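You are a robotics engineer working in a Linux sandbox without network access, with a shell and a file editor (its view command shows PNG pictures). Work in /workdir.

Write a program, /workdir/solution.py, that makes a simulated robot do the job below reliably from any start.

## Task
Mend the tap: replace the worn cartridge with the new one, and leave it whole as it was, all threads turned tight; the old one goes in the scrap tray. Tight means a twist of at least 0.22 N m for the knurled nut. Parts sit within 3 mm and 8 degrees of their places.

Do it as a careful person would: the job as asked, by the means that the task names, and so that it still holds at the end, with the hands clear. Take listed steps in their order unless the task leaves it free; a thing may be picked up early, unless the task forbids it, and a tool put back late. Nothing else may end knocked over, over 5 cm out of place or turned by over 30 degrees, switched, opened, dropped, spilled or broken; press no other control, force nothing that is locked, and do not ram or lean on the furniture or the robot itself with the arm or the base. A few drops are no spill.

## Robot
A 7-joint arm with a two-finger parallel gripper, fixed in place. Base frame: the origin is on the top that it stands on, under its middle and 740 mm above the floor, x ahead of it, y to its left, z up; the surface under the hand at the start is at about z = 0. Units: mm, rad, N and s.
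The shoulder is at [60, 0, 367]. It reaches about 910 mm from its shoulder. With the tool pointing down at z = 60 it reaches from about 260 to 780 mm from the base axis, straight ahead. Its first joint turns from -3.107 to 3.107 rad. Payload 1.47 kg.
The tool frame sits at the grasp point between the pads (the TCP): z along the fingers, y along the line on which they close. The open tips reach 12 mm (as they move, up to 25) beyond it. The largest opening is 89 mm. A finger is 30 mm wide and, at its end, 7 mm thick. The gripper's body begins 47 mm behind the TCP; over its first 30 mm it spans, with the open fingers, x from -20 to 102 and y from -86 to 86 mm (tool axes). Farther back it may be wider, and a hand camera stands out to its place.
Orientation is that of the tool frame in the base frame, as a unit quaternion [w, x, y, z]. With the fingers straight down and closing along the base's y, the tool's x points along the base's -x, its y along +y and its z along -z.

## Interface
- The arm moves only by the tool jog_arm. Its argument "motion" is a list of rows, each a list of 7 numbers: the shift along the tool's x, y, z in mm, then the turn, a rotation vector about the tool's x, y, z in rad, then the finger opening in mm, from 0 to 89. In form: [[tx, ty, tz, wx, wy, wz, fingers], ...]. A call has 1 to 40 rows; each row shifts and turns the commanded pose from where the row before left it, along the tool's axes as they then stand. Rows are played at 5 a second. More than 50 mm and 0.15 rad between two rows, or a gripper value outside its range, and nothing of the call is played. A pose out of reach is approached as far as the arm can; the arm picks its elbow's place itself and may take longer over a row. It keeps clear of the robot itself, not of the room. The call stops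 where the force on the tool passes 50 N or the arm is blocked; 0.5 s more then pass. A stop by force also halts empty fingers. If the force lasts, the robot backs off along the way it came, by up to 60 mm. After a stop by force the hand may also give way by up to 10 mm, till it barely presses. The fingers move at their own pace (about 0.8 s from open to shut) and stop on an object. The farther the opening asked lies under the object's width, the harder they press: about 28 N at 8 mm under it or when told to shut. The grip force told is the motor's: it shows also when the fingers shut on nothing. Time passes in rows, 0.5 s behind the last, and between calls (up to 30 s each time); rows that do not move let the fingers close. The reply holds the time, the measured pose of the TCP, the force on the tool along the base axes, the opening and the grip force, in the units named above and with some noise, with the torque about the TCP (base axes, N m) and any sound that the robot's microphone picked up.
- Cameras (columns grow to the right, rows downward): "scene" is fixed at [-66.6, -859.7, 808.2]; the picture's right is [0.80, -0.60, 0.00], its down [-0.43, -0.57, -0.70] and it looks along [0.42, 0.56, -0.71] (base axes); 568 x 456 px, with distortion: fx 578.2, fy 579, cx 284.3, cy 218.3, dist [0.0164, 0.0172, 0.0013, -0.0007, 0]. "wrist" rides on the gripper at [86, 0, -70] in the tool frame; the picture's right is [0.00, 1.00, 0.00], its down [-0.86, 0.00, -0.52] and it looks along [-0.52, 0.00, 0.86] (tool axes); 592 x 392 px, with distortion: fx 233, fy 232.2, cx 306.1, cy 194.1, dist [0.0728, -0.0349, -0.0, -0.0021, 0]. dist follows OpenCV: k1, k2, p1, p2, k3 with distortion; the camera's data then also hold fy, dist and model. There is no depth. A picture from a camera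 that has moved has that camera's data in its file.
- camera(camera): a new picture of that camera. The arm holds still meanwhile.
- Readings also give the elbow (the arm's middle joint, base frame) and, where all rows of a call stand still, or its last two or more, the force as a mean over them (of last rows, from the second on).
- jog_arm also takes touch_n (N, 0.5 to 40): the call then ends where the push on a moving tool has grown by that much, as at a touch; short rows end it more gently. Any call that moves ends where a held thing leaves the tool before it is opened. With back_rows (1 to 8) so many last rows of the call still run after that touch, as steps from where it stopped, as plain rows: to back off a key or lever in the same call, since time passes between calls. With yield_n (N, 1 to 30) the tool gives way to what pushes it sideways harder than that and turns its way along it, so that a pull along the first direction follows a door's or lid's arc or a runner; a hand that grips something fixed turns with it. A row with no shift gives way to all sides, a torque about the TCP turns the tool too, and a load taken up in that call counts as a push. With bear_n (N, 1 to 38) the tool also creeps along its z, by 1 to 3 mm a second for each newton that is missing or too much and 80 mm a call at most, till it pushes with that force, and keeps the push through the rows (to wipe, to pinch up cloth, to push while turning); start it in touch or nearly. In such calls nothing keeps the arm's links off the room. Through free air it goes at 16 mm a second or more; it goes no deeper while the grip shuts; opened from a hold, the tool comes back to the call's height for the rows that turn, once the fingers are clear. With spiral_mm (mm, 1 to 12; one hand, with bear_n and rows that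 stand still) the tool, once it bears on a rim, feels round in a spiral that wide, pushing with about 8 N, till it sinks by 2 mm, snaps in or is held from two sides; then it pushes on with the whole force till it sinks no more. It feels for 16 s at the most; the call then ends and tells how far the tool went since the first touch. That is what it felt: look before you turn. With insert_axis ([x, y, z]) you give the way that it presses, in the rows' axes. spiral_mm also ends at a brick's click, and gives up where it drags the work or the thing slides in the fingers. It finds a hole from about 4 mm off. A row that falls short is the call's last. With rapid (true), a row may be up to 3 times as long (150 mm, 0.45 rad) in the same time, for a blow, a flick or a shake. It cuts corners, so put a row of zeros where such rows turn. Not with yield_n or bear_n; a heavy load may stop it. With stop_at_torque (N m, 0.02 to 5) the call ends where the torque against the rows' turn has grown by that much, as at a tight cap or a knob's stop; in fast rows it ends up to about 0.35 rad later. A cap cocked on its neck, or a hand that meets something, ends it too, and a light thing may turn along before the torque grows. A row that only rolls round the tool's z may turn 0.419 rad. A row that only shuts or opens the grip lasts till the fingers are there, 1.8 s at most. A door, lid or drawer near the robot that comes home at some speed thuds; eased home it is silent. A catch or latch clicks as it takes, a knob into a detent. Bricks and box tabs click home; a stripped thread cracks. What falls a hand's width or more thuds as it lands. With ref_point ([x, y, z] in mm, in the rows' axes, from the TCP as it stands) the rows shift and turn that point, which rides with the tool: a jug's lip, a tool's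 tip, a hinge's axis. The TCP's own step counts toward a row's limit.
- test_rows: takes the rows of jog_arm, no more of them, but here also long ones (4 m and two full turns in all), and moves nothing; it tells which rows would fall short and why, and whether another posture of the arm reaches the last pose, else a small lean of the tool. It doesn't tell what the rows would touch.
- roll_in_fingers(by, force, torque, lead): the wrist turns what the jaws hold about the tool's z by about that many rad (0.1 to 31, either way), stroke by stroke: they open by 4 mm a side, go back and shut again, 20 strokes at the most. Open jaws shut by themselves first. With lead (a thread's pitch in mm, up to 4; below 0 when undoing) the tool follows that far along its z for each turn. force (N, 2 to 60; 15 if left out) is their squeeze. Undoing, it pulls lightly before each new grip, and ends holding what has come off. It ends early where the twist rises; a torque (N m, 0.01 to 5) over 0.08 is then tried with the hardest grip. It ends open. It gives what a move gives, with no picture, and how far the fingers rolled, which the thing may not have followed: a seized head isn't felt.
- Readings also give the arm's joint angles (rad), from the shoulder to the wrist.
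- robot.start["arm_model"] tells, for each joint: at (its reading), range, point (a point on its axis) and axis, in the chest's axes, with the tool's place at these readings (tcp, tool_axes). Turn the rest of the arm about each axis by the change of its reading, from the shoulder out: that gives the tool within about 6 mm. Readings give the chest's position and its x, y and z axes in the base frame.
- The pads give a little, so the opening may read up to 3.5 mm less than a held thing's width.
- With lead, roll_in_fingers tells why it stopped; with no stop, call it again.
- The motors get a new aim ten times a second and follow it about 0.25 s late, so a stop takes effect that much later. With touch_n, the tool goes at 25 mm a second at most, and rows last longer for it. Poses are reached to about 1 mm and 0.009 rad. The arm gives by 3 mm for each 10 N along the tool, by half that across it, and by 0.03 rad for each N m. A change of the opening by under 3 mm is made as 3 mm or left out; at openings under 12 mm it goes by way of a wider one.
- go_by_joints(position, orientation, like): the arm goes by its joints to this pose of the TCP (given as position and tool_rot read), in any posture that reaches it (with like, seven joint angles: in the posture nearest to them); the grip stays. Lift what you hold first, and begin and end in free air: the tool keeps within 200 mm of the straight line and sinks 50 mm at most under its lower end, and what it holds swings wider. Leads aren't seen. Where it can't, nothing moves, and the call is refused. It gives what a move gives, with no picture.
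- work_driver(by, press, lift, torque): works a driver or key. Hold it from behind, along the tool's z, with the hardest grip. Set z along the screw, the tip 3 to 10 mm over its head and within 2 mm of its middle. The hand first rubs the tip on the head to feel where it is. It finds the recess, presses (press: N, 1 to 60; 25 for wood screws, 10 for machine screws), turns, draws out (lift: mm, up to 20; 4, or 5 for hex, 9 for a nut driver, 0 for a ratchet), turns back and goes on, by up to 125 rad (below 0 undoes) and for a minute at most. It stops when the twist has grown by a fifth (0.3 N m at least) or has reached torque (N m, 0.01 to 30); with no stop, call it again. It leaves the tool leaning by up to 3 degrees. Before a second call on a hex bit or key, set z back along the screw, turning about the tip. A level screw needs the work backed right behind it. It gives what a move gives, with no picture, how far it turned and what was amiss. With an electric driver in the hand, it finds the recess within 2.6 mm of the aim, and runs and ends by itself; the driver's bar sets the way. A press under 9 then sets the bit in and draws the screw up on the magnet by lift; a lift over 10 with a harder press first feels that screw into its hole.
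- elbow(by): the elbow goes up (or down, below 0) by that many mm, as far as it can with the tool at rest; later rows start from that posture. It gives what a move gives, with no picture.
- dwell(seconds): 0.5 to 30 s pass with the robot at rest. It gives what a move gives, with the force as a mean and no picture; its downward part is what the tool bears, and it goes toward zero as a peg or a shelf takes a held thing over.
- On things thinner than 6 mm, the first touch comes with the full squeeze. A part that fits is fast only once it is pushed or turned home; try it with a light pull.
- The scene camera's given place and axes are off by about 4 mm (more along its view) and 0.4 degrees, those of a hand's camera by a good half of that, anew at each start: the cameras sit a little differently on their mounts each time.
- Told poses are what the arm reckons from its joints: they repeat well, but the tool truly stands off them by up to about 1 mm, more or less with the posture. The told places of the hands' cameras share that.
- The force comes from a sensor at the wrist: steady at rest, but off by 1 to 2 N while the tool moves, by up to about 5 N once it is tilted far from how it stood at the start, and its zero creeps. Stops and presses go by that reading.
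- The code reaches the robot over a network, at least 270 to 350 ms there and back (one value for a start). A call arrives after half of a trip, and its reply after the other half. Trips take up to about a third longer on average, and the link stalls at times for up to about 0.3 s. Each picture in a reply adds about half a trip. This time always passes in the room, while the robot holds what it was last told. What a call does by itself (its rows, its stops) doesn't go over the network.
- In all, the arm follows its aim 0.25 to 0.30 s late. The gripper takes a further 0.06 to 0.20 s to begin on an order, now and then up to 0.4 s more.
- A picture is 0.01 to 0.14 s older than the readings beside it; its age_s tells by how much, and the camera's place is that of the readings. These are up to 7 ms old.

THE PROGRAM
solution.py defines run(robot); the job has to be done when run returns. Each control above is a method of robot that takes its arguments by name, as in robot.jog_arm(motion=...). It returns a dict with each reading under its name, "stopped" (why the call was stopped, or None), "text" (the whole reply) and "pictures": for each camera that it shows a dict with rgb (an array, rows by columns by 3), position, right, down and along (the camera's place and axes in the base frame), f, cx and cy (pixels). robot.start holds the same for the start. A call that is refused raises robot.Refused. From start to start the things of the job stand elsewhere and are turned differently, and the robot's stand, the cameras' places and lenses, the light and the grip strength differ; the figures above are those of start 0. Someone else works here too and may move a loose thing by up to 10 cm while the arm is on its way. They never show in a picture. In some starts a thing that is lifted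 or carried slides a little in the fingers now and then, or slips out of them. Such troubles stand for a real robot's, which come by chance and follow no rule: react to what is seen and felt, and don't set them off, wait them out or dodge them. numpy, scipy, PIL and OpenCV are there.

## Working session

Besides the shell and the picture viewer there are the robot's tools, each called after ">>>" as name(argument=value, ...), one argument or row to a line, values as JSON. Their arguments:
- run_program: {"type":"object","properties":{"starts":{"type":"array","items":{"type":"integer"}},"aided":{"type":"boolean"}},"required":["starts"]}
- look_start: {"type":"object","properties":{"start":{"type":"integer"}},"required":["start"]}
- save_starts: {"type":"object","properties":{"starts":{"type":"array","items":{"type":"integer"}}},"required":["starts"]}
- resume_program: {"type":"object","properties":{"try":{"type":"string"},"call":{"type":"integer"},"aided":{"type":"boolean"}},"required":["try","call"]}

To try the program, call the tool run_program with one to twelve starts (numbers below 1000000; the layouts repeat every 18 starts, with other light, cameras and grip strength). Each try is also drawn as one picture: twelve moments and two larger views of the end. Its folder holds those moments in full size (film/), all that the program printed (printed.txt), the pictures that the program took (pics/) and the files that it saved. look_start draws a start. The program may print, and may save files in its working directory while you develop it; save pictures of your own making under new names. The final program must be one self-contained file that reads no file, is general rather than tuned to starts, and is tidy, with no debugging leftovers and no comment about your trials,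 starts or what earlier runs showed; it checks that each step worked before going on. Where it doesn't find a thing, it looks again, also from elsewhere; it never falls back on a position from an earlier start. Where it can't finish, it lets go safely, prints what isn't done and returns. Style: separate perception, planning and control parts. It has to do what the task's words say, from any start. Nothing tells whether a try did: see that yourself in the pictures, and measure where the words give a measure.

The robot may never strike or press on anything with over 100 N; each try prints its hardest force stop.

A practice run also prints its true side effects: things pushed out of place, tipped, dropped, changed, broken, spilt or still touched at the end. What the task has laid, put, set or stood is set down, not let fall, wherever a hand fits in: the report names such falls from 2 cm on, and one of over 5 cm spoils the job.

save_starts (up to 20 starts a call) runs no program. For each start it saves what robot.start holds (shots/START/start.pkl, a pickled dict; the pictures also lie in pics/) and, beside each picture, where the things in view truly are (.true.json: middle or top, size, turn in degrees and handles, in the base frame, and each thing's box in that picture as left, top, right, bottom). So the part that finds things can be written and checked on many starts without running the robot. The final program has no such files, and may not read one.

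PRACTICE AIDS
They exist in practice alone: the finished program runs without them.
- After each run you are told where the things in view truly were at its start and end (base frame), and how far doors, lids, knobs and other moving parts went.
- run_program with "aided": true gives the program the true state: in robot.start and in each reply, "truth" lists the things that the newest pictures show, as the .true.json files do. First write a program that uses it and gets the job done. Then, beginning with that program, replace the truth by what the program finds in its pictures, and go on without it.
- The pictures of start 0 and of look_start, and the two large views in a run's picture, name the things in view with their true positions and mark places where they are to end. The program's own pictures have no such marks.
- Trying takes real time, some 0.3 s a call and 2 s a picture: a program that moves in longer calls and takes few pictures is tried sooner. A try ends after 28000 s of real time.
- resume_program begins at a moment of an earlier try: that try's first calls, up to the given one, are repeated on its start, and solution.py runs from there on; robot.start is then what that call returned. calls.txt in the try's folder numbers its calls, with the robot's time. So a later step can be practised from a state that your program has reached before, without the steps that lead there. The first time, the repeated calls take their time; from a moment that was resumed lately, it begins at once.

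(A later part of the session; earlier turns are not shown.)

```bash
cd /workdir; cat src/c_fit.py
```

```text
# An outline is a line on a thing across which one colour channel falls off, going outward.
CHANNELS = {"grey": (1 / 3, 1 / 3, 1 / 3), "wood": (1.0, 0.0, 0.0), "steel": (0.0, 0.0, 1.0), "red": (1.0, -0.5, -0.5),
            "blue": (-0.5, -0.5, 1.0), "yellow": (0.5, 0.5, -1.0), "brown": (1.0, -1.0, 0.0)}
ANY = "any"     # in place of a channel: the colour changes in some way


@dataclass
class Outline:
    points: np.ndarray
    along: np.ndarray
    outward: np.ndarray
    channel: str
    either_way: bool = False    # the channel may also rise
    weight: float = 1.0

    def only(self, keep):
        return replace(self, points=self.points[keep], along=self.along[keep], outward=self.outward[keep])

    def seen(self, view, pose):
        """Its pixels in a view, and their outward normals."""
        pixels, along, outward = (view.project(pose.at(self.points + shift))
                                  for shift in (0, 0.5 * self.along, 0.5 * self.outward))
        normals = (along - pixels)[:, ::-1] * [1, -1]
        normals /= np.linalg.norm(normals, axis=1, keepdims=True) + 1e-9
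        return pixels, normals * np.sign(np.sum(normals * (outward - pixels), 1))[:, None]


def circle(centre, radius, channel, count=48, inward=False, **more):
    angles = np.linspace(0, 2 * np.pi, count, endpoint=False)
    radial = np.column_stack([np.cos(angles), np.sin(angles), np.zeros(count)])
    return Outline(centre + radius * radial, np.cross(UP, radial), -radial if inward else radial, channel, **more)


def segment(start, end, outward, channel, count, **more):
    start, end = np.array(start, float), np.array(end, float)
    along = (end - start) / np.linalg.norm(end - start)
    return Outline(np.linspace(start, end, count), np.tile(along, (count, 1)), np.tile(outward, (count, 1)),
                   channel, **more)


def dot_outlines(height):
    return [circle([0, -DOT_OFFSET, height], 3.0, "red", 16, weight=1.5),
            circle([0, DOT_OFFSET, height], 3.0, "blue", 16, weight=1.5)]


def tap_outlines(eye):
    """The handle's dots, and those top edges of the board that stand out clearly from eye."""
    outlines = dot_outlines(HANDLE.home + DOT_HEIGHT)
    for axis in (0, 1):
        for sign in (-1, 1):
            outward, along = sign * np.eye(3)[axis], np.eye(3)[1 - axis]
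            middle = outward * BOARD_HALF[axis] + UP * BOARD_TOP
            span = along * (BOARD_HALF[1 - axis] - 8)
            slant = (eye - middle) @ outward / (eye[2] - BOARD_TOP)
            if not -0.01 < slant < 0.3:
                edge = segment(middle - span, middle + span, outward, "wood", 20 if axis else 40)
                outlines.append(edge.only(np.abs(edge.points[:, 1]) > 45))
    return outlines


def facing(ring, eye, low, high):
    """The arc of a circle that faces eye by between low and high, as a cosine."""
    share = ring.points[:, :2] @ eye[:2] / np.hypot(*ring.points[0, :2]) / np.hypot(*eye[:2])
    return ring.only((low <= share) & (share <= high))


def cartridge_outlines(part, eye):
    """The visible edges of the body and the collar."""
    colour = "blue" if part is NEW else "brown"
    across = np.cross(UP, eye) / np.hypot(*eye[:2])
    if np.hypot(*eye[:2]) < 0.2 * eye[2]:
        outlines = [circle([0, 0, 32], 16.5, colour)]
    else:
        outlines = [segment(side * 16.5 + 4 * UP, side * 16.5 + 28 * UP, side, colour, 8) for side in (across, -across)]
        outlines += [facing(circle([0, 0, 0.2], 16.5, colour), eye, 0.3, 1),
                     facing(circle([0, 0, 44.9], 11.7, "grey", either_way=True), eye, -0.85, -0.1)]
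    if part is NEW:
        outlines.append(facing(circle([0, 0, 31.8], 12.3, colour, inward=True), eye, 0.3, 1))
    return outlines


def part_outlines(part, eye):
    """What can be seen of a part from eye, which is given in the part's own frame."""
    if part is HANDLE:
        lever = [segment([45, y, 24], [70, y, 26], [0, np.sign(y), 0], "grey", 8, either_way=True, weight=0.5)
                 for y in (-8.5, 8.5)]
        return dot_outlines(DOT_HEIGHT) + [circle([0, 0, 28], 17.0, "grey", 32, either_way=True, weight=0.5)] + lever
    if part is DOME:
        return [circle([0, 0, 28], 12.85, "steel", inward=True), circle([0, 0, 28], 18.7, "grey", either_way=True),
                facing(circle([0, 0, 19.8], 26.8, "grey", either_way=True), eye, 0.4, 1)]
    if part is NUT:
        return [circle([0, 0, 16], 12.3, "yellow", inward=True), circle([0, 0, 15.6], 23.8, "yellow")]
    return cartridge_outlines(part, eye)


@cache
def section(part):
    """The solid of a part's round body, as a raster over radius and height in half millimetres."""
    raster = np.zeros((64, 144), np.uint8)
    cv2.fillPoly(raster, [np.round(2 * np.array(part.profile)[:, ::-1] + [2, 0]).astype(np.int32)], 1)
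    return cv2.erode(raster, np.ones((3, 3), np.uint8)) > 0


def body_outline(part, eye):
    """The creases and the silhouette of a part that can be seen from eye, however it lies."""
    pieces = []
    for (r0, z0), (r1, z1) in zip(part.profile, part.profile[1:] + part.profile[:1]):
        if r0:
            pieces.append(circle([0, 0, z0], r0, ANY, int(1.6 * r0)))
        if z1 > z0 and r0:
            cosine = (r0 + (z0 - eye[2]) * (r0 - r1) / (z1 - z0)) / (np.hypot(*eye[:2]) + 1e-6)
            for side in (-1, 1) * bool(abs(cosine) < 1):
                radial = turn_z(np.arctan2(eye[1], eye[0]) + side * np.arccos(cosine))[:, 0]
                pieces.append(segment(r0 * radial + z0 * UP, r1 * radial + z1 * UP, radial, ANY, int((z1 - z0) / 3) + 1))
    if part is HANDLE:
        across = LEVER_HALF * np.cross(LEVER[1] - LEVER[0], eye - LEVER[0])
        flank = LEVER_HALF * across / np.linalg.norm(across)
        pieces += [segment(*(LEVER + side), side, ANY, 20) for side in (flank, -flank)]
    outline = Outline(*(np.concatenate([getattr(piece, field) for piece in pieces])
                        for field in ("points", "along", "outward")), ANY)
    sight = (eye - outline.points) / np.linalg.norm(eye - outline.points, axis=1, keepdims=True)
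    rays = outline.points[:, None] + np.arange(1, 56, 1.3)[:, None] * sight[:, None]
    radius, height = np.hypot(rays[..., 0], rays[..., 1]), rays[..., 2]
    hidden = section(part)[np.clip(2 * radius + 0.5, 0, 63).astype(int), np.clip(2 * height + 2.5, 0, 143).astype(int)]
    return outline.only(~hidden.any(1))


class Edges:
    """Where the picture has the edges that belong to the outlines of a thing near a pose."""

    def __init__(self, view, pose, outlines, reach):
        steps = np.arange(-reach - 1.5, reach + 1.6, 0.5)
        found = []
        for outline in outlines:
            pixels, normals = outline.seen(view, pose)
            profile = view.sample(view.rgb, pixels[:, None] + steps[:, None] * normals[:, None])
            fall = (profile[:, :-4] + profile[:, 1:-3] - profile[:, 3:-1] - profile[:, 4:]) / 2
            fall = np.abs(fall).mean(-1) if outline.channel is ANY else fall @ CHANNELS[outline.channel]
            fall = np.abs(fall) if outline.either_way else fall
            offsets = steps[2:-2]
            peak = 1 + np.argmax((fall * (1 - 0.4 * (offsets / (reach + 0.5)) ** 2))[:, 1:-1], 1)
            before, top, after = (fall[np.arange(len(peak)), peak + k] for k in (-1, 0, 1))
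            offset = offsets[peak] + 0.25 * np.clip((after - before) / (2 * top - before - after + 1e-6), -1, 1)
            clear = (top > 3.5) & (top >= before) & (top >= after) & view.shows(pose.at(outline.points), reach + 3)
            found.append((outline.points, pixels + offset[:, None] * normals, normals,
                          clear * np.clip(top / 15, 0, 1) * outline.weight))
        self.view = view
        self.points, self.pixels, self.normals, self.weights = map(np.concatenate, zip(*found))

    def misses(self, pose, camera=None):
        return np.sum((self.view.project(pose.at(self.points), camera) - self.pixels) * self.normals, 1)

    def support(self, pose):
        """The share of the outlines that the picture bears out."""
        return np.mean((self.weights > 0) & (np.abs(self.misses(pose)) < 1.0))


def solve(misses, spread):
    """The change that makes the misses (in pixels) least; spread tells what change to expect."""
    spread = np.asarray(spread, float)

    def terms(scaled):
        miss = misses(scaled * spread) / 0.4
        return np.append(np.sign(miss) * np.sqrt(np.log1p(miss ** 2)), scaled)
    return least_squares(terms, np.zeros(len(spread)), method="lm", max_nfev=30 * len(spread)).x * spread


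def calibrate(views, tap, mount):
    """Fits the tap's place and the camera's place on the hand to views of the whole tap."""
    for reach in (6, 4, 2, 2):
        edges = [Edges(view, tap, tap_outlines(tap.local(view.camera.p)), reach) for view in views]

        def changed(change):
            return tap @ Pose.of(*change[:2], 0, change[2]), mount.nudged(change[3:])

        def misses(change):
            pose, trial = changed(change)
            return np.concatenate([e.weights * e.misses(pose, e.view.hand @ trial) for e in edges]) / (reach / 2)
        tap, mount = changed(solve(misses, [10, 10, 0.05, 3, 3, 5, 0.006, 0.006, 0.006]))
        for view in views:
            view.camera = view.hand @ mount
    return tap, mount, np.median([e.support(tap) for e in edges])


def find_dots(views, centre, reach, height):
    """Best place for the handle's pair of dots at a height: their middle and yaw, and a score."""
    grid = level_grid(centre, reach, 1.0, height)
    marks = []
    for view in views:
        log = view.sample(view.log, view.project(grid))
        spots = cv2.GaussianBlur(log, (0, 0), 1.3) - cv2.GaussianBlur(log, (0, 0), 5.0)
        marks.append([spots[..., 0] - spots[..., 1:].max(-1), spots[..., 2] - spots[..., :2].max(-1)])
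    red, blue = np.mean(marks, 0)
    best = (None, -np.inf)
    for yaw in np.radians(np.arange(0, 360, 10)):
        dx, dy, _ = turn_z(yaw) @ [0, DOT_OFFSET, 0]
        score = np.minimum(*(cv2.warpAffine(image, np.array([[1, 0, sign * dy], [0, 1, sign * dx]]), image.shape[::-1])
                             for image, sign in ((red, 1), (blue, -1))))
        index = np.unravel_index(score.argmax(), score.shape)
        if score[index] > best[1]:
            best = (Pose.of(*grid[index], yaw), score[index])
    return best


# How far a part may be from where it is thought to be: shifts and turns in the hand's axes.
STANDING = (4, 4, 0, 0, 0, 0.1)
ON_AXIS = (0, 0, 4, 0, 0, 0.1)
ASKEW = (3, 3, 6, 0.1, 0.1, 0.2)
IN_FINGERS = (2, 1, 4, 0, 0.05, 0.03)
SLID = (3, 1, 4, 0, 0, 0.03)


def fit_part(view, part, pose, spread, reaches=(5, 2.5, 1.5)):
    """Draws a part's pose onto its edges in a view; returns the pose and how well it is borne out."""
    spread = np.array(spread, float) * [1, 1, 1, 1, 1, part is HANDLE]
    for reach in reaches:
        edges = Edges(view, pose, part_outlines(part, pose.local(view.camera.p)), reach)
        frame = Pose(pose.at(UP * part.height), view.hand.R)
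        within = frame.inverse() @ pose
        change = solve(lambda c: edges.weights * edges.misses(frame.nudged(c) @ within) / max(reach / 2, 1), spread)
        pose = frame.nudged(change) @ within
    return pose, edges.support(pose)


def find_slide(view, part, pose):
    """The pose of a held part that may have slid or swung between the pads, and its support."""
    best = fit_part(view, part, pose, SLID)
    guesses = [pose.shifted(view.hand.R @ [x, 0, z]) for x in np.arange(-18, 19, 3) for z in np.arange(-18, 22, 3)]
    outlines = part_outlines(part, pose.local(view.camera.p))
    guesses.sort(key=lambda guess: -Edges(view, guess, outlines, 3).weights.sum())
    for guess, spread in [(guess, SLID) for guess in guesses[:4]] + [(guess, IN_FINGERS) for guess in guesses[:4]]:
        fit = fit_part(view, part, guess, spread, reaches=(5, 2.5, 1.5, 1.5))
        if fit[1] > best[1] + 0.12:
            best = fit
    return best


def ring_contrast(image, step, inside, outside):
    """For each cell of a level grid, the mean over one ring round it less that over another."""
    radius = np.linalg.norm(level_grid((0, 0), max(inside + outside), step, 0), axis=-1)
    plus, minus = ((low <= radius) & (radius <= high) for low, high in (inside, outside))
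    return fftconvolve(image, plus / plus.sum() - minus / minus.sum(), "same")


def peaks(grid, score, allowed, size):
    """The allowed points of a grid where the score is the highest in a window, the best first."""
    chosen = allowed & (score == ndimage.maximum_filter(score, size))
    return grid[chosen][np.argsort(-score[chosen])]


def round_marks(view, part, centre, reach, ground):
    """A few places where the view shows the colours of a round part that stands on the ground."""
    if part is NUT:
        image, height, inside, outside = view.yellow, 16, (14, 21), (32, 40)
    elif part is DOME:
        image, height, inside, outside = view.log[..., 2], 28, (14, 17.5), (0, 10)
    else:
        image, height, inside, outside = view.blue if part is NEW else view.wood, 18, (0, 16), (38, 46)
    grid = level_grid(centre, reach + 40, 1.5, ground + height)
    score = ring_contrast(view.sample(image, view.project(grid)), 1.5, inside, outside)
    near = view.shows(grid, 8) & (np.linalg.norm(grid[..., :2] - centre[:2], axis=-1) < reach)
    return [Pose.of(*point[:2], ground) for point in peaks(grid, score, near & (score > 0.15), 21)[:6]]


def find_part(view, part, centre, reach, ground):
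    """A part that stands on the ground within reach of centre: its pose and support, or None and 0."""
    if part is HANDLE:
        dots, score = find_dots([view], centre, reach, ground + DOT_HEIGHT)
        guesses = [dots.shifted(-UP * DOT_HEIGHT)] if score > 0.12 else []
    else:
        guesses = round_marks(view, part, centre, reach, ground)
    fits = [fit_part(view, part, guess, STANDING) for guess in guesses]
    return max(fits, key=lambda fit: fit[1], default=(None, 0.0))


def colour_of(view, part):
    """The pixels that may belong to a part."""
    return view.yellow if part is NUT else view.blue if part is NEW else view.wood if part is WORN else view.steel


def find_strays(view, part, centre, reach, in_sight):
    """Points of the table, the likeliest first, where a view shows a patch of a part's colour and size.

    in_sight tells for points whether nothing that is known stands between them and the camera.
    """
    grid = level_grid(centre, reach, 4.0, 14.0)
    patches = view.sample(colour_of(view, part), view.project(grid)) * view.shows(grid)
    patches[patches > 0] *= in_sight(grid[patches > 0], view)
    score = ring_contrast(patches, 4.0, (0, part.radius), (48, 60))
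    return peaks(grid * [1, 1, 0], score, score > 0.2, 13)


@cache
def skin_points(part):
    """Points on the part that have its colour."""
    corners = np.array(part.profile[:3] if part is NEW else part.profile, float)
    rings = [circle([0, 0, height], 0.92 * radius, ANY, 10).points for radius, height in (corners[1:] + corners[:-1]) / 2]
    return np.concatenate(rings + [np.linspace(*LEVER, 25)] * (part is HANDLE))


def likeness(views, part, pose, shifts=np.zeros((1, 3)), wide=False):
    """How well the views agree with a part at a pose, for each of some shifts of it."""
    total = 0.0
    for view in views:
        pixels, normals = body_outline(part, pose.local(view.camera.p)).seen(view, pose)
        layers = np.round(np.arctan2(normals[:, 1], normals[:, 0]) * 8 / np.pi).astype(int) % 8
        middle = pose.at(UP * WAIST)
        moves = view.project(middle + shifts) - view.project(middle)
        ridges = view.wide_ridges if wide else view.ridges
        total += mean_at([ridges[layer] for layer in layers], pixels, moves)
        skin = view.project(pose.at(skin_points(part)))
        total += 0.3 * mean_at([colour_of(view, part)] * len(skin), skin, moves)
    return total / len(views)


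def mean_at(images, pixels, moves):
    """The mean over the pixels, each in its own image, for each of some moves of all of them."""
    moves = np.clip(moves.round(), -80, 80).astype(int)
    low, size = moves.min(0), np.ptp(moves, axis=0) + 1
    total = np.zeros(size[::-1], np.float32)
    for image, (column, row) in zip(images, pixels.round().astype(int) + low):
        patch = image[max(row, 0):max(row + size[1], 0), max(column, 0):max(column + size[0], 0)]
        total[max(-row, 0):max(-row, 0) + patch.shape[0], max(-column, 0):max(-column, 0) + patch.shape[1]] += patch
    return total[moves[:, 1] - low[1], moves[:, 0] - low[0]] / len(pixels)


def fit_body(views, part, pose):
    """Draws a part's pose onto its edges in several views."""
    for reach in (5, 3, 2):
        edges = [Edges(view, pose, [body_outline(part, pose.local(view.camera.p))], reach) for view in views]
        frame = pose @ Pose.of(0, 0, WAIST)

        def changed(change):
            return frame.nudged(change) @ Pose.of(0, 0, -WAIST)
        pose = changed(solve(lambda c: np.concatenate([e.weights * e.misses(changed(c)) for e in edges]) / reach,
                             (3, 3, 3, 0.1, 0.1, 0.1 * (part is HANDLE))))
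    return pose


def part_points(part):
    """Points on the corners of a part."""
    points = [circle([0, 0, height], radius, "grey", 8).points for radius, height in part.profile if radius]
    return np.concatenate(points + [np.linspace(*LEVER, 4) + side * LEVER_HALF for side in (-1, 1)] * (part is HANDLE))


def underside(part, pose):
    return pose.at(part_points(part))[:, 2].min()


def attitudes(part):
    """Turns with which a part may rest: a round one may lean any way, the whole handle rests in four ways."""
    if part is HANDLE:
        rests = Rotation.from_euler("YXZ", [[0, 0, 0], [177, 0, 0], [0, 90, -9], [0, -90, 9]], degrees=True).as_matrix()
        counts = [48] * 4
    else:
        tilts = np.radians([0, 25, 50, 72, 90, 108, 130, 155, 180])
        rests, counts = map(turn_y, tilts), np.maximum(np.round(32 * np.sin(tilts)), 1).astype(int)
    return [turn_z(2 * np.pi * step / count) @ rest for rest, count in zip(rests, counts) for step in range(count)]


def resting_guesses(views, part, point):
    """The likeliest poses of a part that stands, lies or leans near a point and a little over it."""
    flat = level_grid((0, 0), 30, 2.0, 0).reshape(-1, 3)
    shifts = np.concatenate([flat + UP * lift for lift in (0, 4, 8, 13, 18, 23)])
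    guesses = {}
    for turn in attitudes(part):
        pose = Pose(point, turn) @ Pose.of(0, 0, -WAIST)
        pose = pose.shifted(UP * (point[2] - underside(part, pose)))
        scores = likeness(views, part, pose, shifts, wide=True)
        guesses[pose.shifted(shifts[scores.argmax()])] = scores.max() - 0.03 * abs(np.sin(2 * pose.tilt))
    return sorted(guesses, key=guesses.get)[-10:]


def lever_guesses(views, hubs):
    """The likeliest poses of the handle for some poses of its hub, which looks much the same either way up."""
    hubs = hubs + [hub @ Pose.of(0, 0, HUB.profile[-1][1], 0, np.pi) for hub in hubs]
    guesses = [hub @ Pose.of(0, 0, 0, yaw) for hub in hubs for yaw in np.radians(np.arange(0, 360, 6))]
    guesses = [guess for guess in guesses if underside(HANDLE, guess) > -10]
    return sorted(guesses, key=lambda guess: likeness(views, HANDLE, guess, wide=True)[0])[-10:]


def best_fits(views, part, guesses):
    """The guesses drawn onto the part's edges, the best first."""
    fits = [fit_body(views, part, guess) for guess in guesses]
    return sorted(fits, key=lambda fit: -likeness(views, part, fit)[0])


def find_body(views, part, point):
    """The pose of a part near a point, however it lies, and its support."""
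    guesses = resting_guesses(views, part, point)
    if part is HANDLE:
        guesses += lever_guesses(views, best_fits(views, HUB, resting_guesses(views, HUB, point))[:2])
    pose = best_fits(views, part, guesses)[0]
    support = [Edges(view, pose, [body_outline(part, pose.local(view.camera.p))], 2).support(pose) for view in views]
    colour = [view.sample(colour_of(view, part), view.project(pose.at(skin_points(part)))[None]) for view in views]
    return pose, np.mean(support) * min(np.mean(colour) / 0.6, 1)


def find_lug(views, pose):
    """The new cartridge's pose with x along its lug, a white block on the blue body, and a score."""
    yaws = np.radians(np.arange(0, 360, 2))
    radial = np.column_stack([np.cos(yaws), np.sin(yaws), 0 * yaws])
    total, weights = 0.0, 0.3
    for view in views:
        points = pose.p + radial[:, None] * np.array([17.5, 18.5, 19.0, 19.0])[:, None] + np.outer([28, 28, 26, 23], UP)
        light = view.sample(view.rgb[..., 0], view.project(points)).mean(1)
        middle, sides = ndimage.uniform_filter1d(light, 5, mode="wrap"), ndimage.uniform_filter1d(light, 3, mode="wrap")
        contrast = np.log((middle + 15) / (np.maximum(np.roll(sides, 9), np.roll(sides, -9)) + 15))
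        sight = view.camera.p - points[:, 0]
        distance = np.linalg.norm(sight, axis=1)
        weight = (np.sum(sight * radial, 1) / distance > -0.15) * view.shows(points[:, 0]) * (200 / distance) ** 2
        total, weights = total + weight * contrast, weights + weight
    score = total / weights
    return Pose.of(*pose.p, yaws[score.argmax()]), score.max()
```

```bash
cd /workdir; cat src/d_plan.py
```

```text
# ======================================================================================
# Planning
# ======================================================================================

SHOULDER = np.array([60.0, 0.0, 367.0])
WRIST_HEIGHT, WRIST_OFFSET, ARM_LENGTH = 247.0, 76.0, 632.0
NEAREST_REACH = 200.0
EASY_REACH = (290.0, 630.0)             # between these distances from its axis the arm moves freely
CAMERA_AT = np.array([86.0, 0.0, 70.0])     # in the hand's frame
YAWS = np.radians(np.arange(0, 360, 15))
PITCHES = (-1.05, 0.52)                 # between these the hand and its camera clear the table
CARRY_HEIGHT = 42.0                     # of a carried part over the table
PLAY = 15.0                             # by how much the fingers stand wider than a fallen part
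MARGIN = 30.0                           # a hand that is farther from everything counts as clear


@dataclass(frozen=True)
class Block:
    """A box with rounded edges that stands for a known thing."""
    pose: Pose
    half: tuple
    rounding: float = 0.0

    @staticmethod
    def rod(start, end, radius):
        along = end - start
        turn = Rotation.align_vectors([along], [UP])[0].as_matrix()
        return Block(Pose((start + end) / 2, turn), (0, 0, np.linalg.norm(along) / 2), radius)

    def distance(self, points):
        beyond = np.abs(self.pose.local(points)) - self.half
        return np.linalg.norm(np.maximum(beyond, 0), axis=-1) + np.minimum(beyond.max(-1), 0) - self.rounding


def fixture_blocks(tap):
    """The board, the tap's body and the spout."""
    spout = (tap @ Pose.of(0, 0, 0, SPOUT_YAW)).at(SPOUT_LINE)
    return [Block(tap, (BOARD_HALF[0], BOARD_HALF[1] + 12, BOARD_TOP + 4)),
            Block.rod(tap.p, tap.at([0, 0, 75]), 27.0),
            *(Block.rod(start, end, 12.0) for start, end in zip(spout, spout[1:]))]


def part_blocks(part, pose):
    if part in CARTRIDGES:
        return [Block.rod(pose.at([0, 0, 12]), pose.at([0, 0, 30]), 17.0), Block.rod(pose.p, pose.at([0, 0, 60]), 7.0)]
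    rounding = part.height / 2
    blocks = [Block(pose @ Pose.of(0, 0, rounding), (part.radius - rounding,) * 2 + (0,), rounding)]
    if part is HANDLE:
        blocks.append(Block.rod(*pose.at(LEVER - [5, 0, 1]), 9.0))
    return blocks


def tray_blocks(tray):
    """The four walls."""
    x, y = TRAY_HALF - 2
    return [Block(tray @ Pose.of(*middle, 0), (*half, TRAY_RIM)) for sign in (-1, 1)
            for middle, half in (((sign * x, 0), (2, y)), ((0, sign * y), (x, 2)))]


def hand_points(opening, steep=False):
    """Points all over the hand, in its own frame; the wrist counts too if the hand leans steeply."""
    side, tip = opening / 2, np.interp(opening, [33, 70, 89], [25.5, 19, 13])
    boxes = [((-38, 38), (-53, 53), (60, 130)), ((-22, 22), (-53, 53), (47, 60)),
             ((-57, -38), (-25, 25), (85, 125)), ((75, 105), (-45, 45), (60, 105)),
             ((38, 75), (-25, 25), (85, 105)), ((-42, 42), (-42, 42), (130, 260))]
    boxes += [((-80, 80), (-80, 80), (210, 310))] * steep
    for sign in (-1, 1):
        boxes += [((-12, 12), (sign * side, sign * (side + 9)), (-tip, 15)),
                  ((-15, 15), (sign * side, sign * (side + 28)), (15, 45)),
                  ((-18, 18), (sign * side, sign * (side + 44)), (45, 72))]
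    grids = (np.meshgrid(*(np.linspace(low, high, int(abs(high - low) / 20) + 2) for low, high in box)) for box in boxes)
    return np.concatenate([np.stack(grid, -1).reshape(-1, 3) for grid in grids])


class Space:
    """The room over the table; a cell is empty once a camera has seen the table through it."""
    STEP = 12.0
    OVERHANG = 10       # layers in which a thing may stand out over empty cells

    def __init__(self):
        axes = np.arange(-600, 960, self.STEP), np.arange(-900, 900, self.STEP), np.arange(1, 25) * self.STEP
        self.cells = np.stack(np.meshgrid(*axes, indexing="ij"), -1).astype(np.float32)
        self.empty = np.zeros(self.cells.shape[:3], bool)
        self._distances = None

    def carve(self, view, tap):
        """Takes in a view; the board and the tray are low, so they count like the table."""
        low = (view.table | view.red).astype(np.uint8)
        board = tap.at([[x * BOARD_HALF[0], y * BOARD_HALF[1], BOARD_TOP]
                        for x in np.linspace(-1, 1, 5) for y in np.linspace(-1, 1, 9)])
        pixels = view.project(board[view.shows(board)])
        if len(pixels) > 2:
            cv2.fillConvexPoly(low, cv2.convexHull(pixels.round().astype(np.int32)), 1)
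        low = np.pad(low, 1)
        index = np.nonzero(~self.empty)
        cells = self.cells[index]
        column, row = np.clip(view.project(cells).round() + 1, 0, np.array(low.shape[::-1]) - 1).astype(int).T
        sight = view.camera.p - cells
        self.empty[index] = (low[row, column] > 0) & (sight[:, 2] > 0.5 * np.hypot(sight[:, 0], sight[:, 1]))
        self._distances = None

    def explain(self, blocks, margin=22.0):
        """Leaves the cells round known things to their blocks."""
        index = np.nonzero(~self.empty)
        self.empty[index] = np.min([block.distance(self.cells[index]) for block in blocks], 0) < margin
        self._distances = None

    def distance(self, points):
        """How far the points are from all that may be there."""
        if self._distances is None:
            layers = np.arange(self.empty.shape[2] + 5)
            heights = np.where(self.empty.any(-1), self.empty.argmax(-1), self.empty.shape[2])
            taken = layers < ndimage.grey_closing(heights, 3)[..., None]
            taken[..., :self.OVERHANG] |= ~self.empty[..., :self.OVERHANG]
            taken = ndimage.binary_opening(taken, np.ones((2, 2, 1)))
            self._distances = (ndimage.distance_transform_edt(~taken) - 0.7) * self.STEP
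        index = (points - self.cells[0, 0, 0]) / self.STEP
        return ndimage.map_coordinates(self._distances, np.moveaxis(index, -1, 0), order=1, mode="nearest")


def heading(point):
    return np.arctan2(point[1] - SHOULDER[1], point[0] - SHOULDER[0])


def radius_of(point):
    return np.hypot(*(point - SHOULDER)[:2])


def polar(direction, radius, height):
    return np.array([SHOULDER[0] + radius * np.cos(direction), SHOULDER[1] + radius * np.sin(direction), height])


def wrist_roll(hand):
    """About where the last joint stands for a hand pose."""
    return wrap(heading(hand.p) - hand.yaw)


def overreach(hand):
    """By how much a hand pose is too far for the arm."""
    wrist = hand.at(UP * WRIST_HEIGHT) - SHOULDER
    along = wrist @ hand.R[:, 2]
    return np.hypot(np.linalg.norm(wrist - along * hand.R[:, 2]) - WRIST_OFFSET, along) - ARM_LENGTH


def strain(points):
    """By how much points are nearer to the arm's axis, or farther from it, than suits the arm."""
    radius = np.linalg.norm((points - SHOULDER)[..., :2], axis=-1)
    return np.maximum(2 * (EASY_REACH[0] - radius), radius - EASY_REACH[1]).clip(0)


def in_reach(hand):
    return overreach(hand) < 0 and radius_of(hand.at(UP * WRIST_HEIGHT)) > NEAREST_REACH


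def drawn_in(hand, nearest=0.0):
    """The pose, shifted toward or from the arm's axis until the arm reaches it."""
    outward = polar(heading(hand.p), 1, 0) - polar(0, 0, 0)
    hand = hand.shifted(outward * max(nearest - radius_of(hand.p), 0))
    while overreach(hand) > 0 and radius_of(hand.p) > 300:
        hand = hand.shifted(-outward * (overreach(hand) + 0.5))
    return hand


def at_height(hand, height):
    return hand.shifted(UP * (height - hand.p[2]))


def backed(hand, by):
    return hand @ Pose.of(0, 0, by)


def way_in(hand):
    return [backed(hand, by) for by in (0, 25, 50, 75, 100)]


def is_steep(hand):
    return bool(abs(hand.pitch) > 0.58)


def level(hand):
    return Pose.of(*hand.p, hand.yaw)


def line(start, goal, step):
    """Poses on the straight way."""
    turn, lean = wrap(goal.yaw - start.yaw), goal.pitch - start.pitch
    count = int(np.ceil(max(np.linalg.norm(goal.p - start.p) / step, (abs(turn) + abs(lean)) / 0.125, 1)))
    return [Pose.of(*(start.p + share * (goal.p - start.p)), start.yaw + share * turn, start.pitch + share * lean)
            for share in np.arange(1, count + 1) / count]


def joined(start, corners, goal):
    """Poses on straight ways through some corners."""
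    poses = [start]
    for pose in corners:
        if np.linalg.norm(pose.p - poses[-1].p) > 3 or abs(wrap(pose.yaw - poses[-1].yaw)) > 0.02:
            poses += line(poses[-1], pose, 36.0)
    return poses[1:] + line(poses[-1], goal, 36.0)


def sweep(start, roll, goal, height, step=35.0):
    """Upright poses on a level arc round the arm's axis; the hand turns the way that its last joint allows."""
    swing = wrap(heading(goal.p) - heading(start.p))
    near, far = radius_of(start.p), radius_of(goal.p)
    turn = swing + roll - wrap(roll + wrist_roll(goal) - wrist_roll(start))
    count = int(np.ceil(max(np.hypot(far - near, swing * max(near, far)) / step, abs(turn) / 0.125, 1)))
    return [drawn_in(Pose.of(*polar(heading(start.p) + share * swing, near + share * (far - near), height),
                             start.yaw + share * turn))
            for share in np.arange(count + 1) / count]


def grasp_pose(part, place, yaw, pitch=0.0):
    """The hand on a part that stands at place; it leans about the middle of its pads."""
    return backed(Pose.of(*place.at(UP * (part.hold - 18)), yaw, pitch), 18)


def lengthwise(held):
    """Whether a part is held by its two ends."""
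    return abs(held.R[1, 2]) > 0.7


def span(part, held):
    """The width of a fallen part between the pads."""
    return part.height if lengthwise(held) else 2 * part.radius


def lean_of(held):
    """The pitch of a part in the hand."""
    return np.pi / 2 if lengthwise(held) else np.arctan2(held.R[0, 2], held.R[2, 2])


def rest_for(part, held):
    """The most nearly upright pitch for a held part to rest with, the hand's pitch for it, and what that lacks."""
    rests = np.pi * np.array([0.5] if lengthwise(held) else [0, 0.5, -0.5, 1])
    pitches = wrap(rests - lean_of(held))
    possible = np.clip(pitches, *PITCHES)
    lacks = np.abs(pitches - possible)
    index = np.argmax(lacks < np.where(rests == 0, part.steady, 0.15))
    return rests[index], possible[index], lacks[index]


def holds(part, place):
    """Ways to put the pads on a part as it lies: their height on it, the hand's yaw, and its pitches."""
    pitches = np.array([PITCHES[1], 0.3, 0.0, -0.3, -0.55, -0.8, -1.0])
    height, axis = min(WAIST, part.height / 2 + 3), np.arctan2(*place.R[1::-1, 2])
    if part is HANDLE and abs(place.R[2, 1]) > 0.7:     # on its side: one finger passes the lever by the hub's foot
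        return [(0.0, axis, pitches[pitches <= 0]), (0.0, axis + np.pi, pitches[pitches >= 0])]
    if part is HANDLE:
        return [(height, place.yaw + turn, pitches) for turn in (0, np.pi)]
    if np.sin(place.tilt) < LEANING:
        return [(height, yaw, pitches) for yaw in YAWS]
    endwise = [(part.height / 2, axis + turn, pitches) for turn in (-np.pi / 2, np.pi / 2) if abs(place.R[2, 2]) < 0.3]
    return endwise + [(height, axis + turn, pitches) for turn in (0, np.pi)]


class Planner:
    """Knows where things are, and chooses hand poses and ways that keep clear of them."""
    LEANS = (0.0, 0.12, -0.12, 0.22, -0.22, 0.35, -0.35)
    TRAVEL_HEIGHTS = (150.0, 175.0, 200.0, 240.0, 290.0, 345.0)

    def __init__(self):
        self.space = Space()
        self.tap = self.tray = None
        self.places = {}        # of the parts that are not in the hand
        self.strangers = []     # blocks for unknown things that were felt
        self.hindered = []      # hand poses that something was in the way of

    def home(self, part):
        return self.tap.shifted(UP * part.home)

    def on_tap(self, place):
        return np.hypot(*(place.p - self.tap.p)[:2]) < 15 and place.p[2] > 60

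    def in_tray(self, points, margin=0.0):
        return self.tray is not None and np.all(np.abs(self.tray.local(points)[..., :2]) < TRAY_HALF - margin)

    def tray_holds(self, place, margin=0.0):
        """Whether all of the worn cartridge is over the tray."""
        return self.in_tray(place.at(part_points(WORN)), margin)

    def ground(self, point):
        """The height that a loose part stands at."""
        if np.all(np.abs(self.tap.local(point)[:2]) < BOARD_HALF):
            return BOARD_TOP
        return TRAY_FLOOR if self.in_tray(point) else 0.0

    def blocks(self, without=None):
        blocks = fixture_blocks(self.tap) + self.strangers + (tray_blocks(self.tray) if self.tray else [])
        return blocks + [block for part, place in self.places.items() if part is not without
                         for block in part_blocks(part, place)]

    def in_sight(self, points, view):
        """Whether only empty room lies between a wrist camera and each of some points near the table."""
        fingers = Block(view.hand @ Pose.of(0, 0, 30), (20, 95, 55))
        rays = points[:, None] + np.linspace(-0.06, 0.9, 25)[:, None] * (view.camera.p - points)[:, None]
        room = np.min([self.space.distance(rays)] + [block.distance(rays) for block in self.blocks() + [fingers]], 0)
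        return np.all(room > 3, 1)

    def crowding(self, hands, points, blocks):
        """A cost that is 0 where the points, riding with the hand poses, are clear of everything."""
        points = np.array([hand.at(points) for hand in hands])
        unseen = np.clip(1 - self.space.distance(points) / MARGIN, 0, 1)
        known = np.min([block.distance(points) for block in blocks], 0) if blocks else np.full(unseen.shape, MARGIN)
        costs = unseen ** 2 + np.clip(1 - known / MARGIN, 0, 1) ** 2 + 10 * np.clip(8 - known, 0, 10)
        return costs.sum(1).max()

    def cost(self, hand, points, blocks):
        """How bad it is to bring the hand to a pose along its own axis."""
        if not in_reach(hand):
            return np.inf
        tried = sum((abs(np.sin(hand.yaw - other.yaw)) < 0.4) + 2 * (np.trace(hand.R.T @ other.R) > 2.8)
                    for other in self.hindered if np.hypot(*(hand.p - other.p)[:2]) < 20)
        return self.crowding(way_in(hand), points, blocks) + roll_cost(hand) + 50 * tried

    def cramped(self, part):
        """Whether the hand has no room to take a standing part from above."""
        points, blocks = hand_points(part.opening), self.blocks(without=part)
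        return not any(min(block.distance(pose.at(points)).min() for pose in way_in(hand) for block in blocks) > 0
                       for hand in self.grasps(part)[:5])

    def tap_pose(self, part, yaws):
        """The hand on a part that sits on the tap, with the best of the yaws from the lever."""
        hands = [grasp_pose(part, self.home(part), self.tap.yaw + yaw) for yaw in yaws]
        return min(hands, key=lambda hand: self.cost(hand, hand_points(part.opening), []))

    def grasps(self, part):
        """Hand poses for a loose part, the best first."""
        place, points, blocks = self.places[part], hand_points(part.opening), self.blocks(without=part)
        yaws = place.yaw + (np.array([0, np.pi]) if part is HANDLE else YAWS)

        def cost(hand):
            fitting = at_height(self.tap @ place.inverse() @ hand, part.home + part.hold)
            keyed = part in (HANDLE, NEW)
            return self.cost(hand, points, blocks) + 60 * abs(hand.pitch) + keyed * min(self.cost(fitting, points, []), 20)
        return ranked([grasp_pose(part, place, yaw, lean) for yaw in yaws for lean in self.LEANS], cost)

    def awkward_grasps(self, part):
        """Hand poses for a part that has fallen or is cramped, the best first; good ones let it be stood up."""
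        place, blocks = self.places[part], self.blocks(without=part)
        hands = []
        for height, yaw, pitches in holds(part, place):
            pad = place.at(UP * height)
            hands += [backed(Pose.of(*pad[:2], max(pad[2], self.ground(pad) + 15), yaw, pitch), 18) for pitch in pitches]

        def cost(hand):
            held = hand.inverse() @ place
            rest, pitch, lack = rest_for(part, held)
            on_lever = part is HANDLE and (turn_y(pitch) @ held.R)[2, 0] < -0.3
            righting = 15 * (abs(rest) > max(place.tilt - 0.3, 0)) + 120 * lack * (part is not HANDLE) + 200 * on_lever
            inward = is_steep(hand) * (1 - np.cos(hand.yaw - heading(hand.p)))
            return (self.cost(hand, hand_points(span(part, held) + PLAY, is_steep(hand)), blocks) + 5 * abs(hand.pitch)
                    + 10 * lengthwise(held) + 40 * inward + righting * (part is not WORN))
        return ranked(hands, cost)

    def parkings(self, part, held, start):
        """Hand poses that set a held part on free table near the tap, as upright as can be, the best first."""
        spots = level_grid(self.tap.p, 420, 20.0, 12.0).reshape(-1, 3)
        blocks = self.blocks()
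        room = np.min([self.space.distance(spots)] + [block.distance(spots) for block in blocks], 0)
        x, y, _ = self.tap.local(spots).T
        beyond_spout = np.abs(wrap(np.arctan2(y, x) - SPOUT_YAW)) < 0.8
        worth = (0.5 * (np.hypot(x, y) + np.abs(y)) + 0.6 * np.hypot(*(spots - start.p).T[:2]) + 120 * beyond_spout
                 + 6 * np.clip(90 - room, 0, None) + 1000 * (room < 60) + 3 * strain(spots))
        rest, pitch, _ = rest_for(part, held)
        steep = bool(abs(pitch) > 0.6)
        points = hand_points(max(part.opening, span(part, held) + 22 * steep), steep)
        points = np.concatenate([points, held.at(part_points(part))])
        costs = {}
        for index in np.argsort(worth)[:600:3] if steep else np.argsort(worth)[:25]:
            outward = heading(spots[index]) + np.array([-0.15, 0, 0.15]) + np.pi * (pitch > 0)
            for turn in wrap(outward - start.yaw if steep else YAWS[::2]):
                hand = setting(part, held, spots[index], 0.0, start.yaw + turn, pitch)
                costs[hand] = self.cost(hand, points, blocks) + worth[index] / 50 + 0.6 * abs(turn)
                if rest and np.isfinite(costs[hand]):
                    again = Pose.of(*spots[index, :2], 38, np.arctan2(*(hand @ held).R[1::-1, 2]), PITCHES[1])
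                    costs[hand] += min(self.cost(again, hand_points(part.opening), blocks), 50)
        return ranked(costs, costs.get)

    def scrappings(self, held, start):
        """Hand poses that set the held cartridge in the tray, standing or lying, the best first."""
        lean = lean_of(held)
        square = np.round(lean / (np.pi / 2)) * np.pi / 2 - lean
        points, blocks = hand_points(span(WORN, held) + PLAY), self.blocks()
        costs = {}
        for x, y in product((-1, 0, 1), repeat=2):
            spot = self.tray.at([*(TRAY_HALF - 32) * [x, y], 0])
            for yaw, more in product(self.tray.yaw + YAWS[::2], self.LEANS[:5]):
                hand = setting(WORN, held, spot, TRAY_FLOOR, yaw, np.clip(square + more, *PITCHES))
                if self.tray_holds(hand @ held, 12):
                    costs[hand] = (self.cost(hand, points, blocks) + 40 * abs(hand.pitch - square)
                                   + 3 * (abs(x) + abs(y)) + abs(wrap(yaw - start.yaw)))
        return ranked(costs, costs.get)

    def route(self, start, roll, goal, points):
        """The lowest clear way: straight up, across, and down to the goal."""
        blocks = self.blocks() if self.tap else []
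        ways = []
        for height in self.TRAVEL_HEIGHTS[0 if self.tap else -1:]:
            height = max(height, goal.p[2], min(start.p[2], 180))
            across = sweep(start, roll, goal, height)
            ways.append((self.crowding(across[2:-2] or across, points, blocks) + height / 25, across))
        across = min(ways, key=lambda way: way[0])[1]
        up = [drawn_in(pose) for pose in line(start, at_height(level(start), across[0].p[2]), 25.0)]
        down = [drawn_in(pose) for pose in line(at_height(level(goal), across[0].p[2]), goal, 25.0)]
        return up + across[1:] + down

    def lowest(self, poses, points, margin, floor):
        """For each pose, the lowest height from which up the points keep a margin from everything."""
        heights, blocks = np.arange(floor, self.TRAVEL_HEIGHTS[-1], 6.0), self.blocks()
        lowest = []
        for pose in poses:
            stack = at_height(pose, 0).at(points) + heights[:, None, None] * UP
            room = np.min([self.space.distance(stack)] + [block.distance(stack) for block in blocks], 0)
            lowest.append(heights[np.any(room < margin, 1)].max(initial=floor - 6.0) + 6.0)
        return np.array(lowest)

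    def carriages(self, start, roll, goal, part, held):
        """Low ways for a held part, which cross the board's edge by the shortest line; the best first."""
        load = held.at(part_points(part))
        points = np.concatenate([hand_points(span(part, held), is_steep(goal)), load])
        floor = CARRY_HEIGHT - min((load @ pose.R[2]).min() for pose in (start, level(start), goal))
        leaving, coming = (np.hypot(*((pose @ held).p - self.tap.p)[:2]) < 15 for pose in (start, goal))
        ways = []
        for side in (1, -1) if leaving != coming else (0,):
            aside = self.tap.R[:, 0] * side * (BOARD_HALF[0] + part.radius + 20)
            first = drawn_in(level(start).shifted(aside), NEAREST_REACH + 15) if leaving else level(start)
            last = drawn_in(level(goal).shifted(aside), NEAREST_REACH + 15) if coming else level(goal)
            across = sweep(first, wrap(roll + wrap(wrist_roll(first) - wrist_roll(start))), last, floor, 18.0)
            poses = [start] + line(start, first, 30.0)[:-1] + across + line(last, goal, 30.0)
            heights = ndimage.maximum_filter1d(self.lowest(poses, points, 15.0, floor), 3)
            heights[-1] = max(heights[-1], goal.p[2])
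            heights = np.minimum(np.maximum.accumulate(heights), np.maximum.accumulate(heights[::-1])[::-1])
            poses = [drawn_in(at_height(pose, height)) for pose, height in zip(poses, heights)]
            track = np.array([pose.p for pose in poses])
            lengths = np.linalg.norm(np.diff(track, axis=0), axis=1)
            ways.append((lengths @ (heights - floor + 20 + strain(track) / 2)[1:], joined(start, poses, goal)))
        return [poses for _, poses in sorted(ways, key=lambda way: way[0])]

    def viewpoints(self, point, roll):
        """Low hand poses that show a point freely from three sides, beginning near the last joint's roll."""
        rolls = np.linspace(1, -1, 9) * np.copysign(2.3, roll)
        hands = [drawn_in(Pose.of(*point[:2], 150, heading(point) - roll) @ Pose.of(15, 0, 0), 240.0) for roll in rolls]
        heights = self.lowest(hands, hand_points(89), 25.0, point[2] + 110)
        hands = [drawn_in(at_height(hand, height)) for hand, height in zip(hands, heights)]
        sights = np.array([np.linspace(point + UP * WAIST, hand.at(CAMERA_AT), 30)[5:] for hand in hands])
        room = np.min([block.distance(sights) for block in self.blocks()], (0, 2))
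        faults = np.clip(20 - room, 0, 25) / 10 + heights / 80

        def worth(trio):
            return np.sqrt(np.diff(trio)).sum() - faults[list(trio)].sum()
        return [hands[index] for index in max(combinations(range(len(hands)), 3), key=worth)]

    def lookout(self, point, height, roll=0.0):
        """A hand pose from which the camera shows a point and what is round it."""
        return drawn_in(Pose.of(*point[:2], height, heading(point) - roll), nearest=260.0)


def roll_cost(hand):
    roll = abs(wrist_roll(hand))
    return 0.2 * roll + 60 * max(roll - 2.4, 0) ** 2


def setting(part, held, spot, ground, yaw, pitch):
    """The hand pose with this yaw and pitch in which a held part touches the ground at a spot."""
    hand = Pose.of(0, 0, 0, yaw, pitch)
    place = hand @ held
    return hand.shifted([*(spot - place.at(UP * WAIST))[:2], ground - underside(part, place)])


def ranked(hands, cost):
    costs = {hand: cost(hand) for hand in hands}
    return sorted((hand for hand in costs if np.isfinite(costs[hand])), key=costs.get)
```

```bash
cd /workdir; cat src/e_arm.py
```

```text
# ======================================================================================
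# Control
# ======================================================================================

FLIP = np.array([1.0, -1.0, -1.0])      # between the hand's axes and the robot's tool axes
SLIPPED, SHORT, BALKED = "left the tool", "out of reach", "near the robot's body"
SQUEEZE = 7.5                           # by how much the fingers are told to close beyond a part's width


class Trouble(Exception):
    """A step did not work."""


class Unreached(Trouble):
    """The arm cannot get to a pose."""


class Missed(Trouble):
    """The fingers did not get a part."""

    def __init__(self, part, how="was not where the fingers reached for it"):
        super().__init__(f"the {part.name} {how}")
        self.part = part


class Dropped(Missed):
    """The held part has left the fingers."""

    def __init__(self, part):
        super().__init__(part, "slipped out of the fingers")


class Arm:
    """Moves the hand between poses, and notices when it is stopped or loses what it holds."""

    def __init__(self, robot):
        self.robot = robot
        self.opening = 89.0
        self.holding = None
        self.sounds = []
        self._note(robot.start)
        self.mount = self.pose.inverse() @ told_camera(robot.start["pictures"]["wrist"])

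    def _note(self, reply):
        w, x, y, z = reply["tool_rot"]
        self.pose = Pose(np.array(reply["position"], float), Rotation.from_quat([x, y, z, w]).as_matrix() * FLIP)
        self.gap = reply["finger_gap"]
        self.joints, self.elbow = reply["joint angles"], np.array(reply["elbow"], float)
        self.roll = self.joints[6]
        self.stopped = reply["stopped"] or SHORT * any(key.startswith(SHORT) for key in reply)
        if reply.get("heard"):
            self.sounds.append(str(reply["heard"]))
        if self.holding and (SLIPPED in self.stopped or self.gap < self.opening + 2.5):
            part, self.holding = self.holding, None
            raise Dropped(part)
        return self.stopped

    def heard(self, sound):
        """Whether that sound came since the last time of asking."""
        sounds, self.sounds = self.sounds, []
        return any(sound in text for text in sounds)

    def look(self, camera="wrist"):
        picture = self.robot.camera(camera=camera)["pictures"][camera]
        return View(picture, self.pose @ self.mount, self.pose) if camera == "wrist" else View(picture, told_camera(picture))

    def _rows(self, poses):
        rows, before = [], self.pose
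        for pose in poses:
            step = before.inverse() @ pose
            turn = Rotation.from_matrix(step.R).as_rotvec()
            rows.append([*map(float, step.p * FLIP), *map(float, turn * FLIP), self.opening])
            before = pose
        return rows

    def _play(self, rows, **options):
        for first in range(0, len(rows), 40):
            if self._note(self.robot.jog_arm(motion=rows[first:first + 40], **options)):
                break
        return self.stopped

    def _still(self, count=1):
        return [[0, 0, 0, 0, 0, 0, self.opening]] * count

    def reaches(self, poses):
        sparse = poses[::-1][::int(np.ceil(len(poses) / 30))][::-1]
        return not self.robot.test_rows(motion=self._rows(sparse)).get("would fall short")

    def _go(self, poses, step, **options):
        """Plays the way through the poses. It goes on where empty fingers come off a thing or the arm only balks."""
        for _ in range(8):
            poses = [pose for start, goal in zip([self.pose] + poses, poses) for pose in line(start, goal, step)]
            stop = self._play(self._rows(poses) + self._still(), **options)
            if SLIPPED not in stop and BALKED not in stop:
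                break
            poses, step = poses[np.argmin([np.linalg.norm(pose.p - self.pose.p) for pose in poses]):], min(step, 12.0)
        return stop

    def follow(self, poses):
        """Goes through the poses and comes to rest."""
        stop = self._go(poses, 45.0)
        if stop and stop != SHORT:
            raise Trouble(f"the arm was {stop.split(';')[0]}")
        if stop and np.linalg.norm(self.pose.p - poses[-1].p) > 10:
            raise Unreached("a pose is out of the arm's reach")

    def move(self, goal, step=30.0):
        self.follow(line(self.pose, goal, step))

    def rise(self, by, step=20.0):
        self.follow([drawn_in(pose) for pose in line(self.pose, self.pose.shifted(UP * by), step)])

    def straighten(self):
        if abs(self.pose.pitch) > 0.05:
            self.follow([drawn_in(pose) for pose in line(self.pose, level(self.pose), 30.0)])

    @property
    def elbow_aside(self):
        return abs((self.elbow - SHOULDER) @ turn_z(heading(self.pose.p))[:, 1]) > 120

    @property
    def twisted(self):
        """Whether the forearm has turned over, as it may after the hand leant steeply."""
        return abs(self.joints[4]) > 1.7

    def raise_elbow(self):
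        self._note(self.robot.elbow(by=300))

    def untwist(self, goal):
        """Goes to a pose in the arm's usual posture; the hand swings, so it has to be high over the table."""
        x, y, z, w = Rotation.from_matrix(goal.R * FLIP).as_quat()
        like = [heading(goal.p), -0.3, 0.0, 2.2, 0.0, 1.2, wrist_roll(goal)]
        self._note(self.robot.go_by_joints(position=goal.p.tolist(), orientation=[w, x, y, z], like=like))

    def feel(self, goal, touch, step=5.0, **options):
        """Goes straight toward the goal until it touches something; tells whether it did."""
        return bool(self._go([goal], step, touch_n=touch, **options))

    def settle(self, goal, tolerance=0.35):
        """Creeps the last bit onto a pose."""
        for _ in range(5):
            miss = goal.p - self.pose.p
            if np.hypot(*miss[:2]) < tolerance and abs(miss[2]) < 0.8 and abs(wrap(goal.yaw - self.pose.yaw)) < 0.012:
                break
            self.move(goal)

    def fingers(self, opening):
        self.opening = float(min(opening, 89))
        self._play(self._still())

    def grip(self, part, width):
        """Shuts the fingers on a part where it has about that width."""
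        self.fingers(width - SQUEEZE)
        self._play(self._still(2))
        if abs(self.gap - width) > 4:
            raise Missed(part)
        self.holding = part

    def comes_up(self, part):
        """Tries the part between the fingers with a light pull."""
        self.fingers(part.width - SQUEEZE)
        self._play(self._still(2))
        return not self.feel(self.pose.shifted(UP * 8), touch=8, step=1.0)

    def release(self, opening):
        self.holding = None
        self.fingers(opening)

    def press(self, force):
        """Pushes down with the fingertips, and lifts them off again."""
        self._play(self._still(10), bear_n=force)
        self._play(self._rows(line(self.pose, self.pose.shifted(UP * 10), 5.0)) + self._still())

    def wiggle(self, turn):
        """Turns the held part about the hand's axis while it bears lightly on what is under it."""
        count = int(np.ceil(abs(turn) / 0.02))
        self._play([[0, 0, 0, 0, 0, -turn / count, self.opening]] * count, bear_n=5, yield_n=1.5, stop_at_torque=0.3)

    def swivel(self, point, turn):
        """Turns the held part slowly about the upright through a point, up to a stop; returns how far it went."""
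        axis, start = Pose.of(*point), self.pose
        angles = np.linspace(0, turn, int(abs(turn) / 0.012) + 2)[1:]
        poses = [axis @ Pose.of(0, 0, 0, angle) @ axis.inverse() @ start for angle in angles]
        self._play(self._rows(poses), stop_at_torque=0.08)
        return wrap(self.pose.yaw - start.yaw)

    def feel_round(self):
        """Lets a held part that bears on a rim find its way in."""
        self._play(self._still(5), bear_n=9, spiral_mm=3)

    def screw(self, turn, force, torque):
        """Turns the nut between the jaws, clockwise if turn is above 0; returns why it stopped."""
        lead = float(np.sign(turn) * THREAD_PITCH)
        return self._note(self.robot.roll_in_fingers(by=turn, force=force, torque=torque, lead=lead))
```

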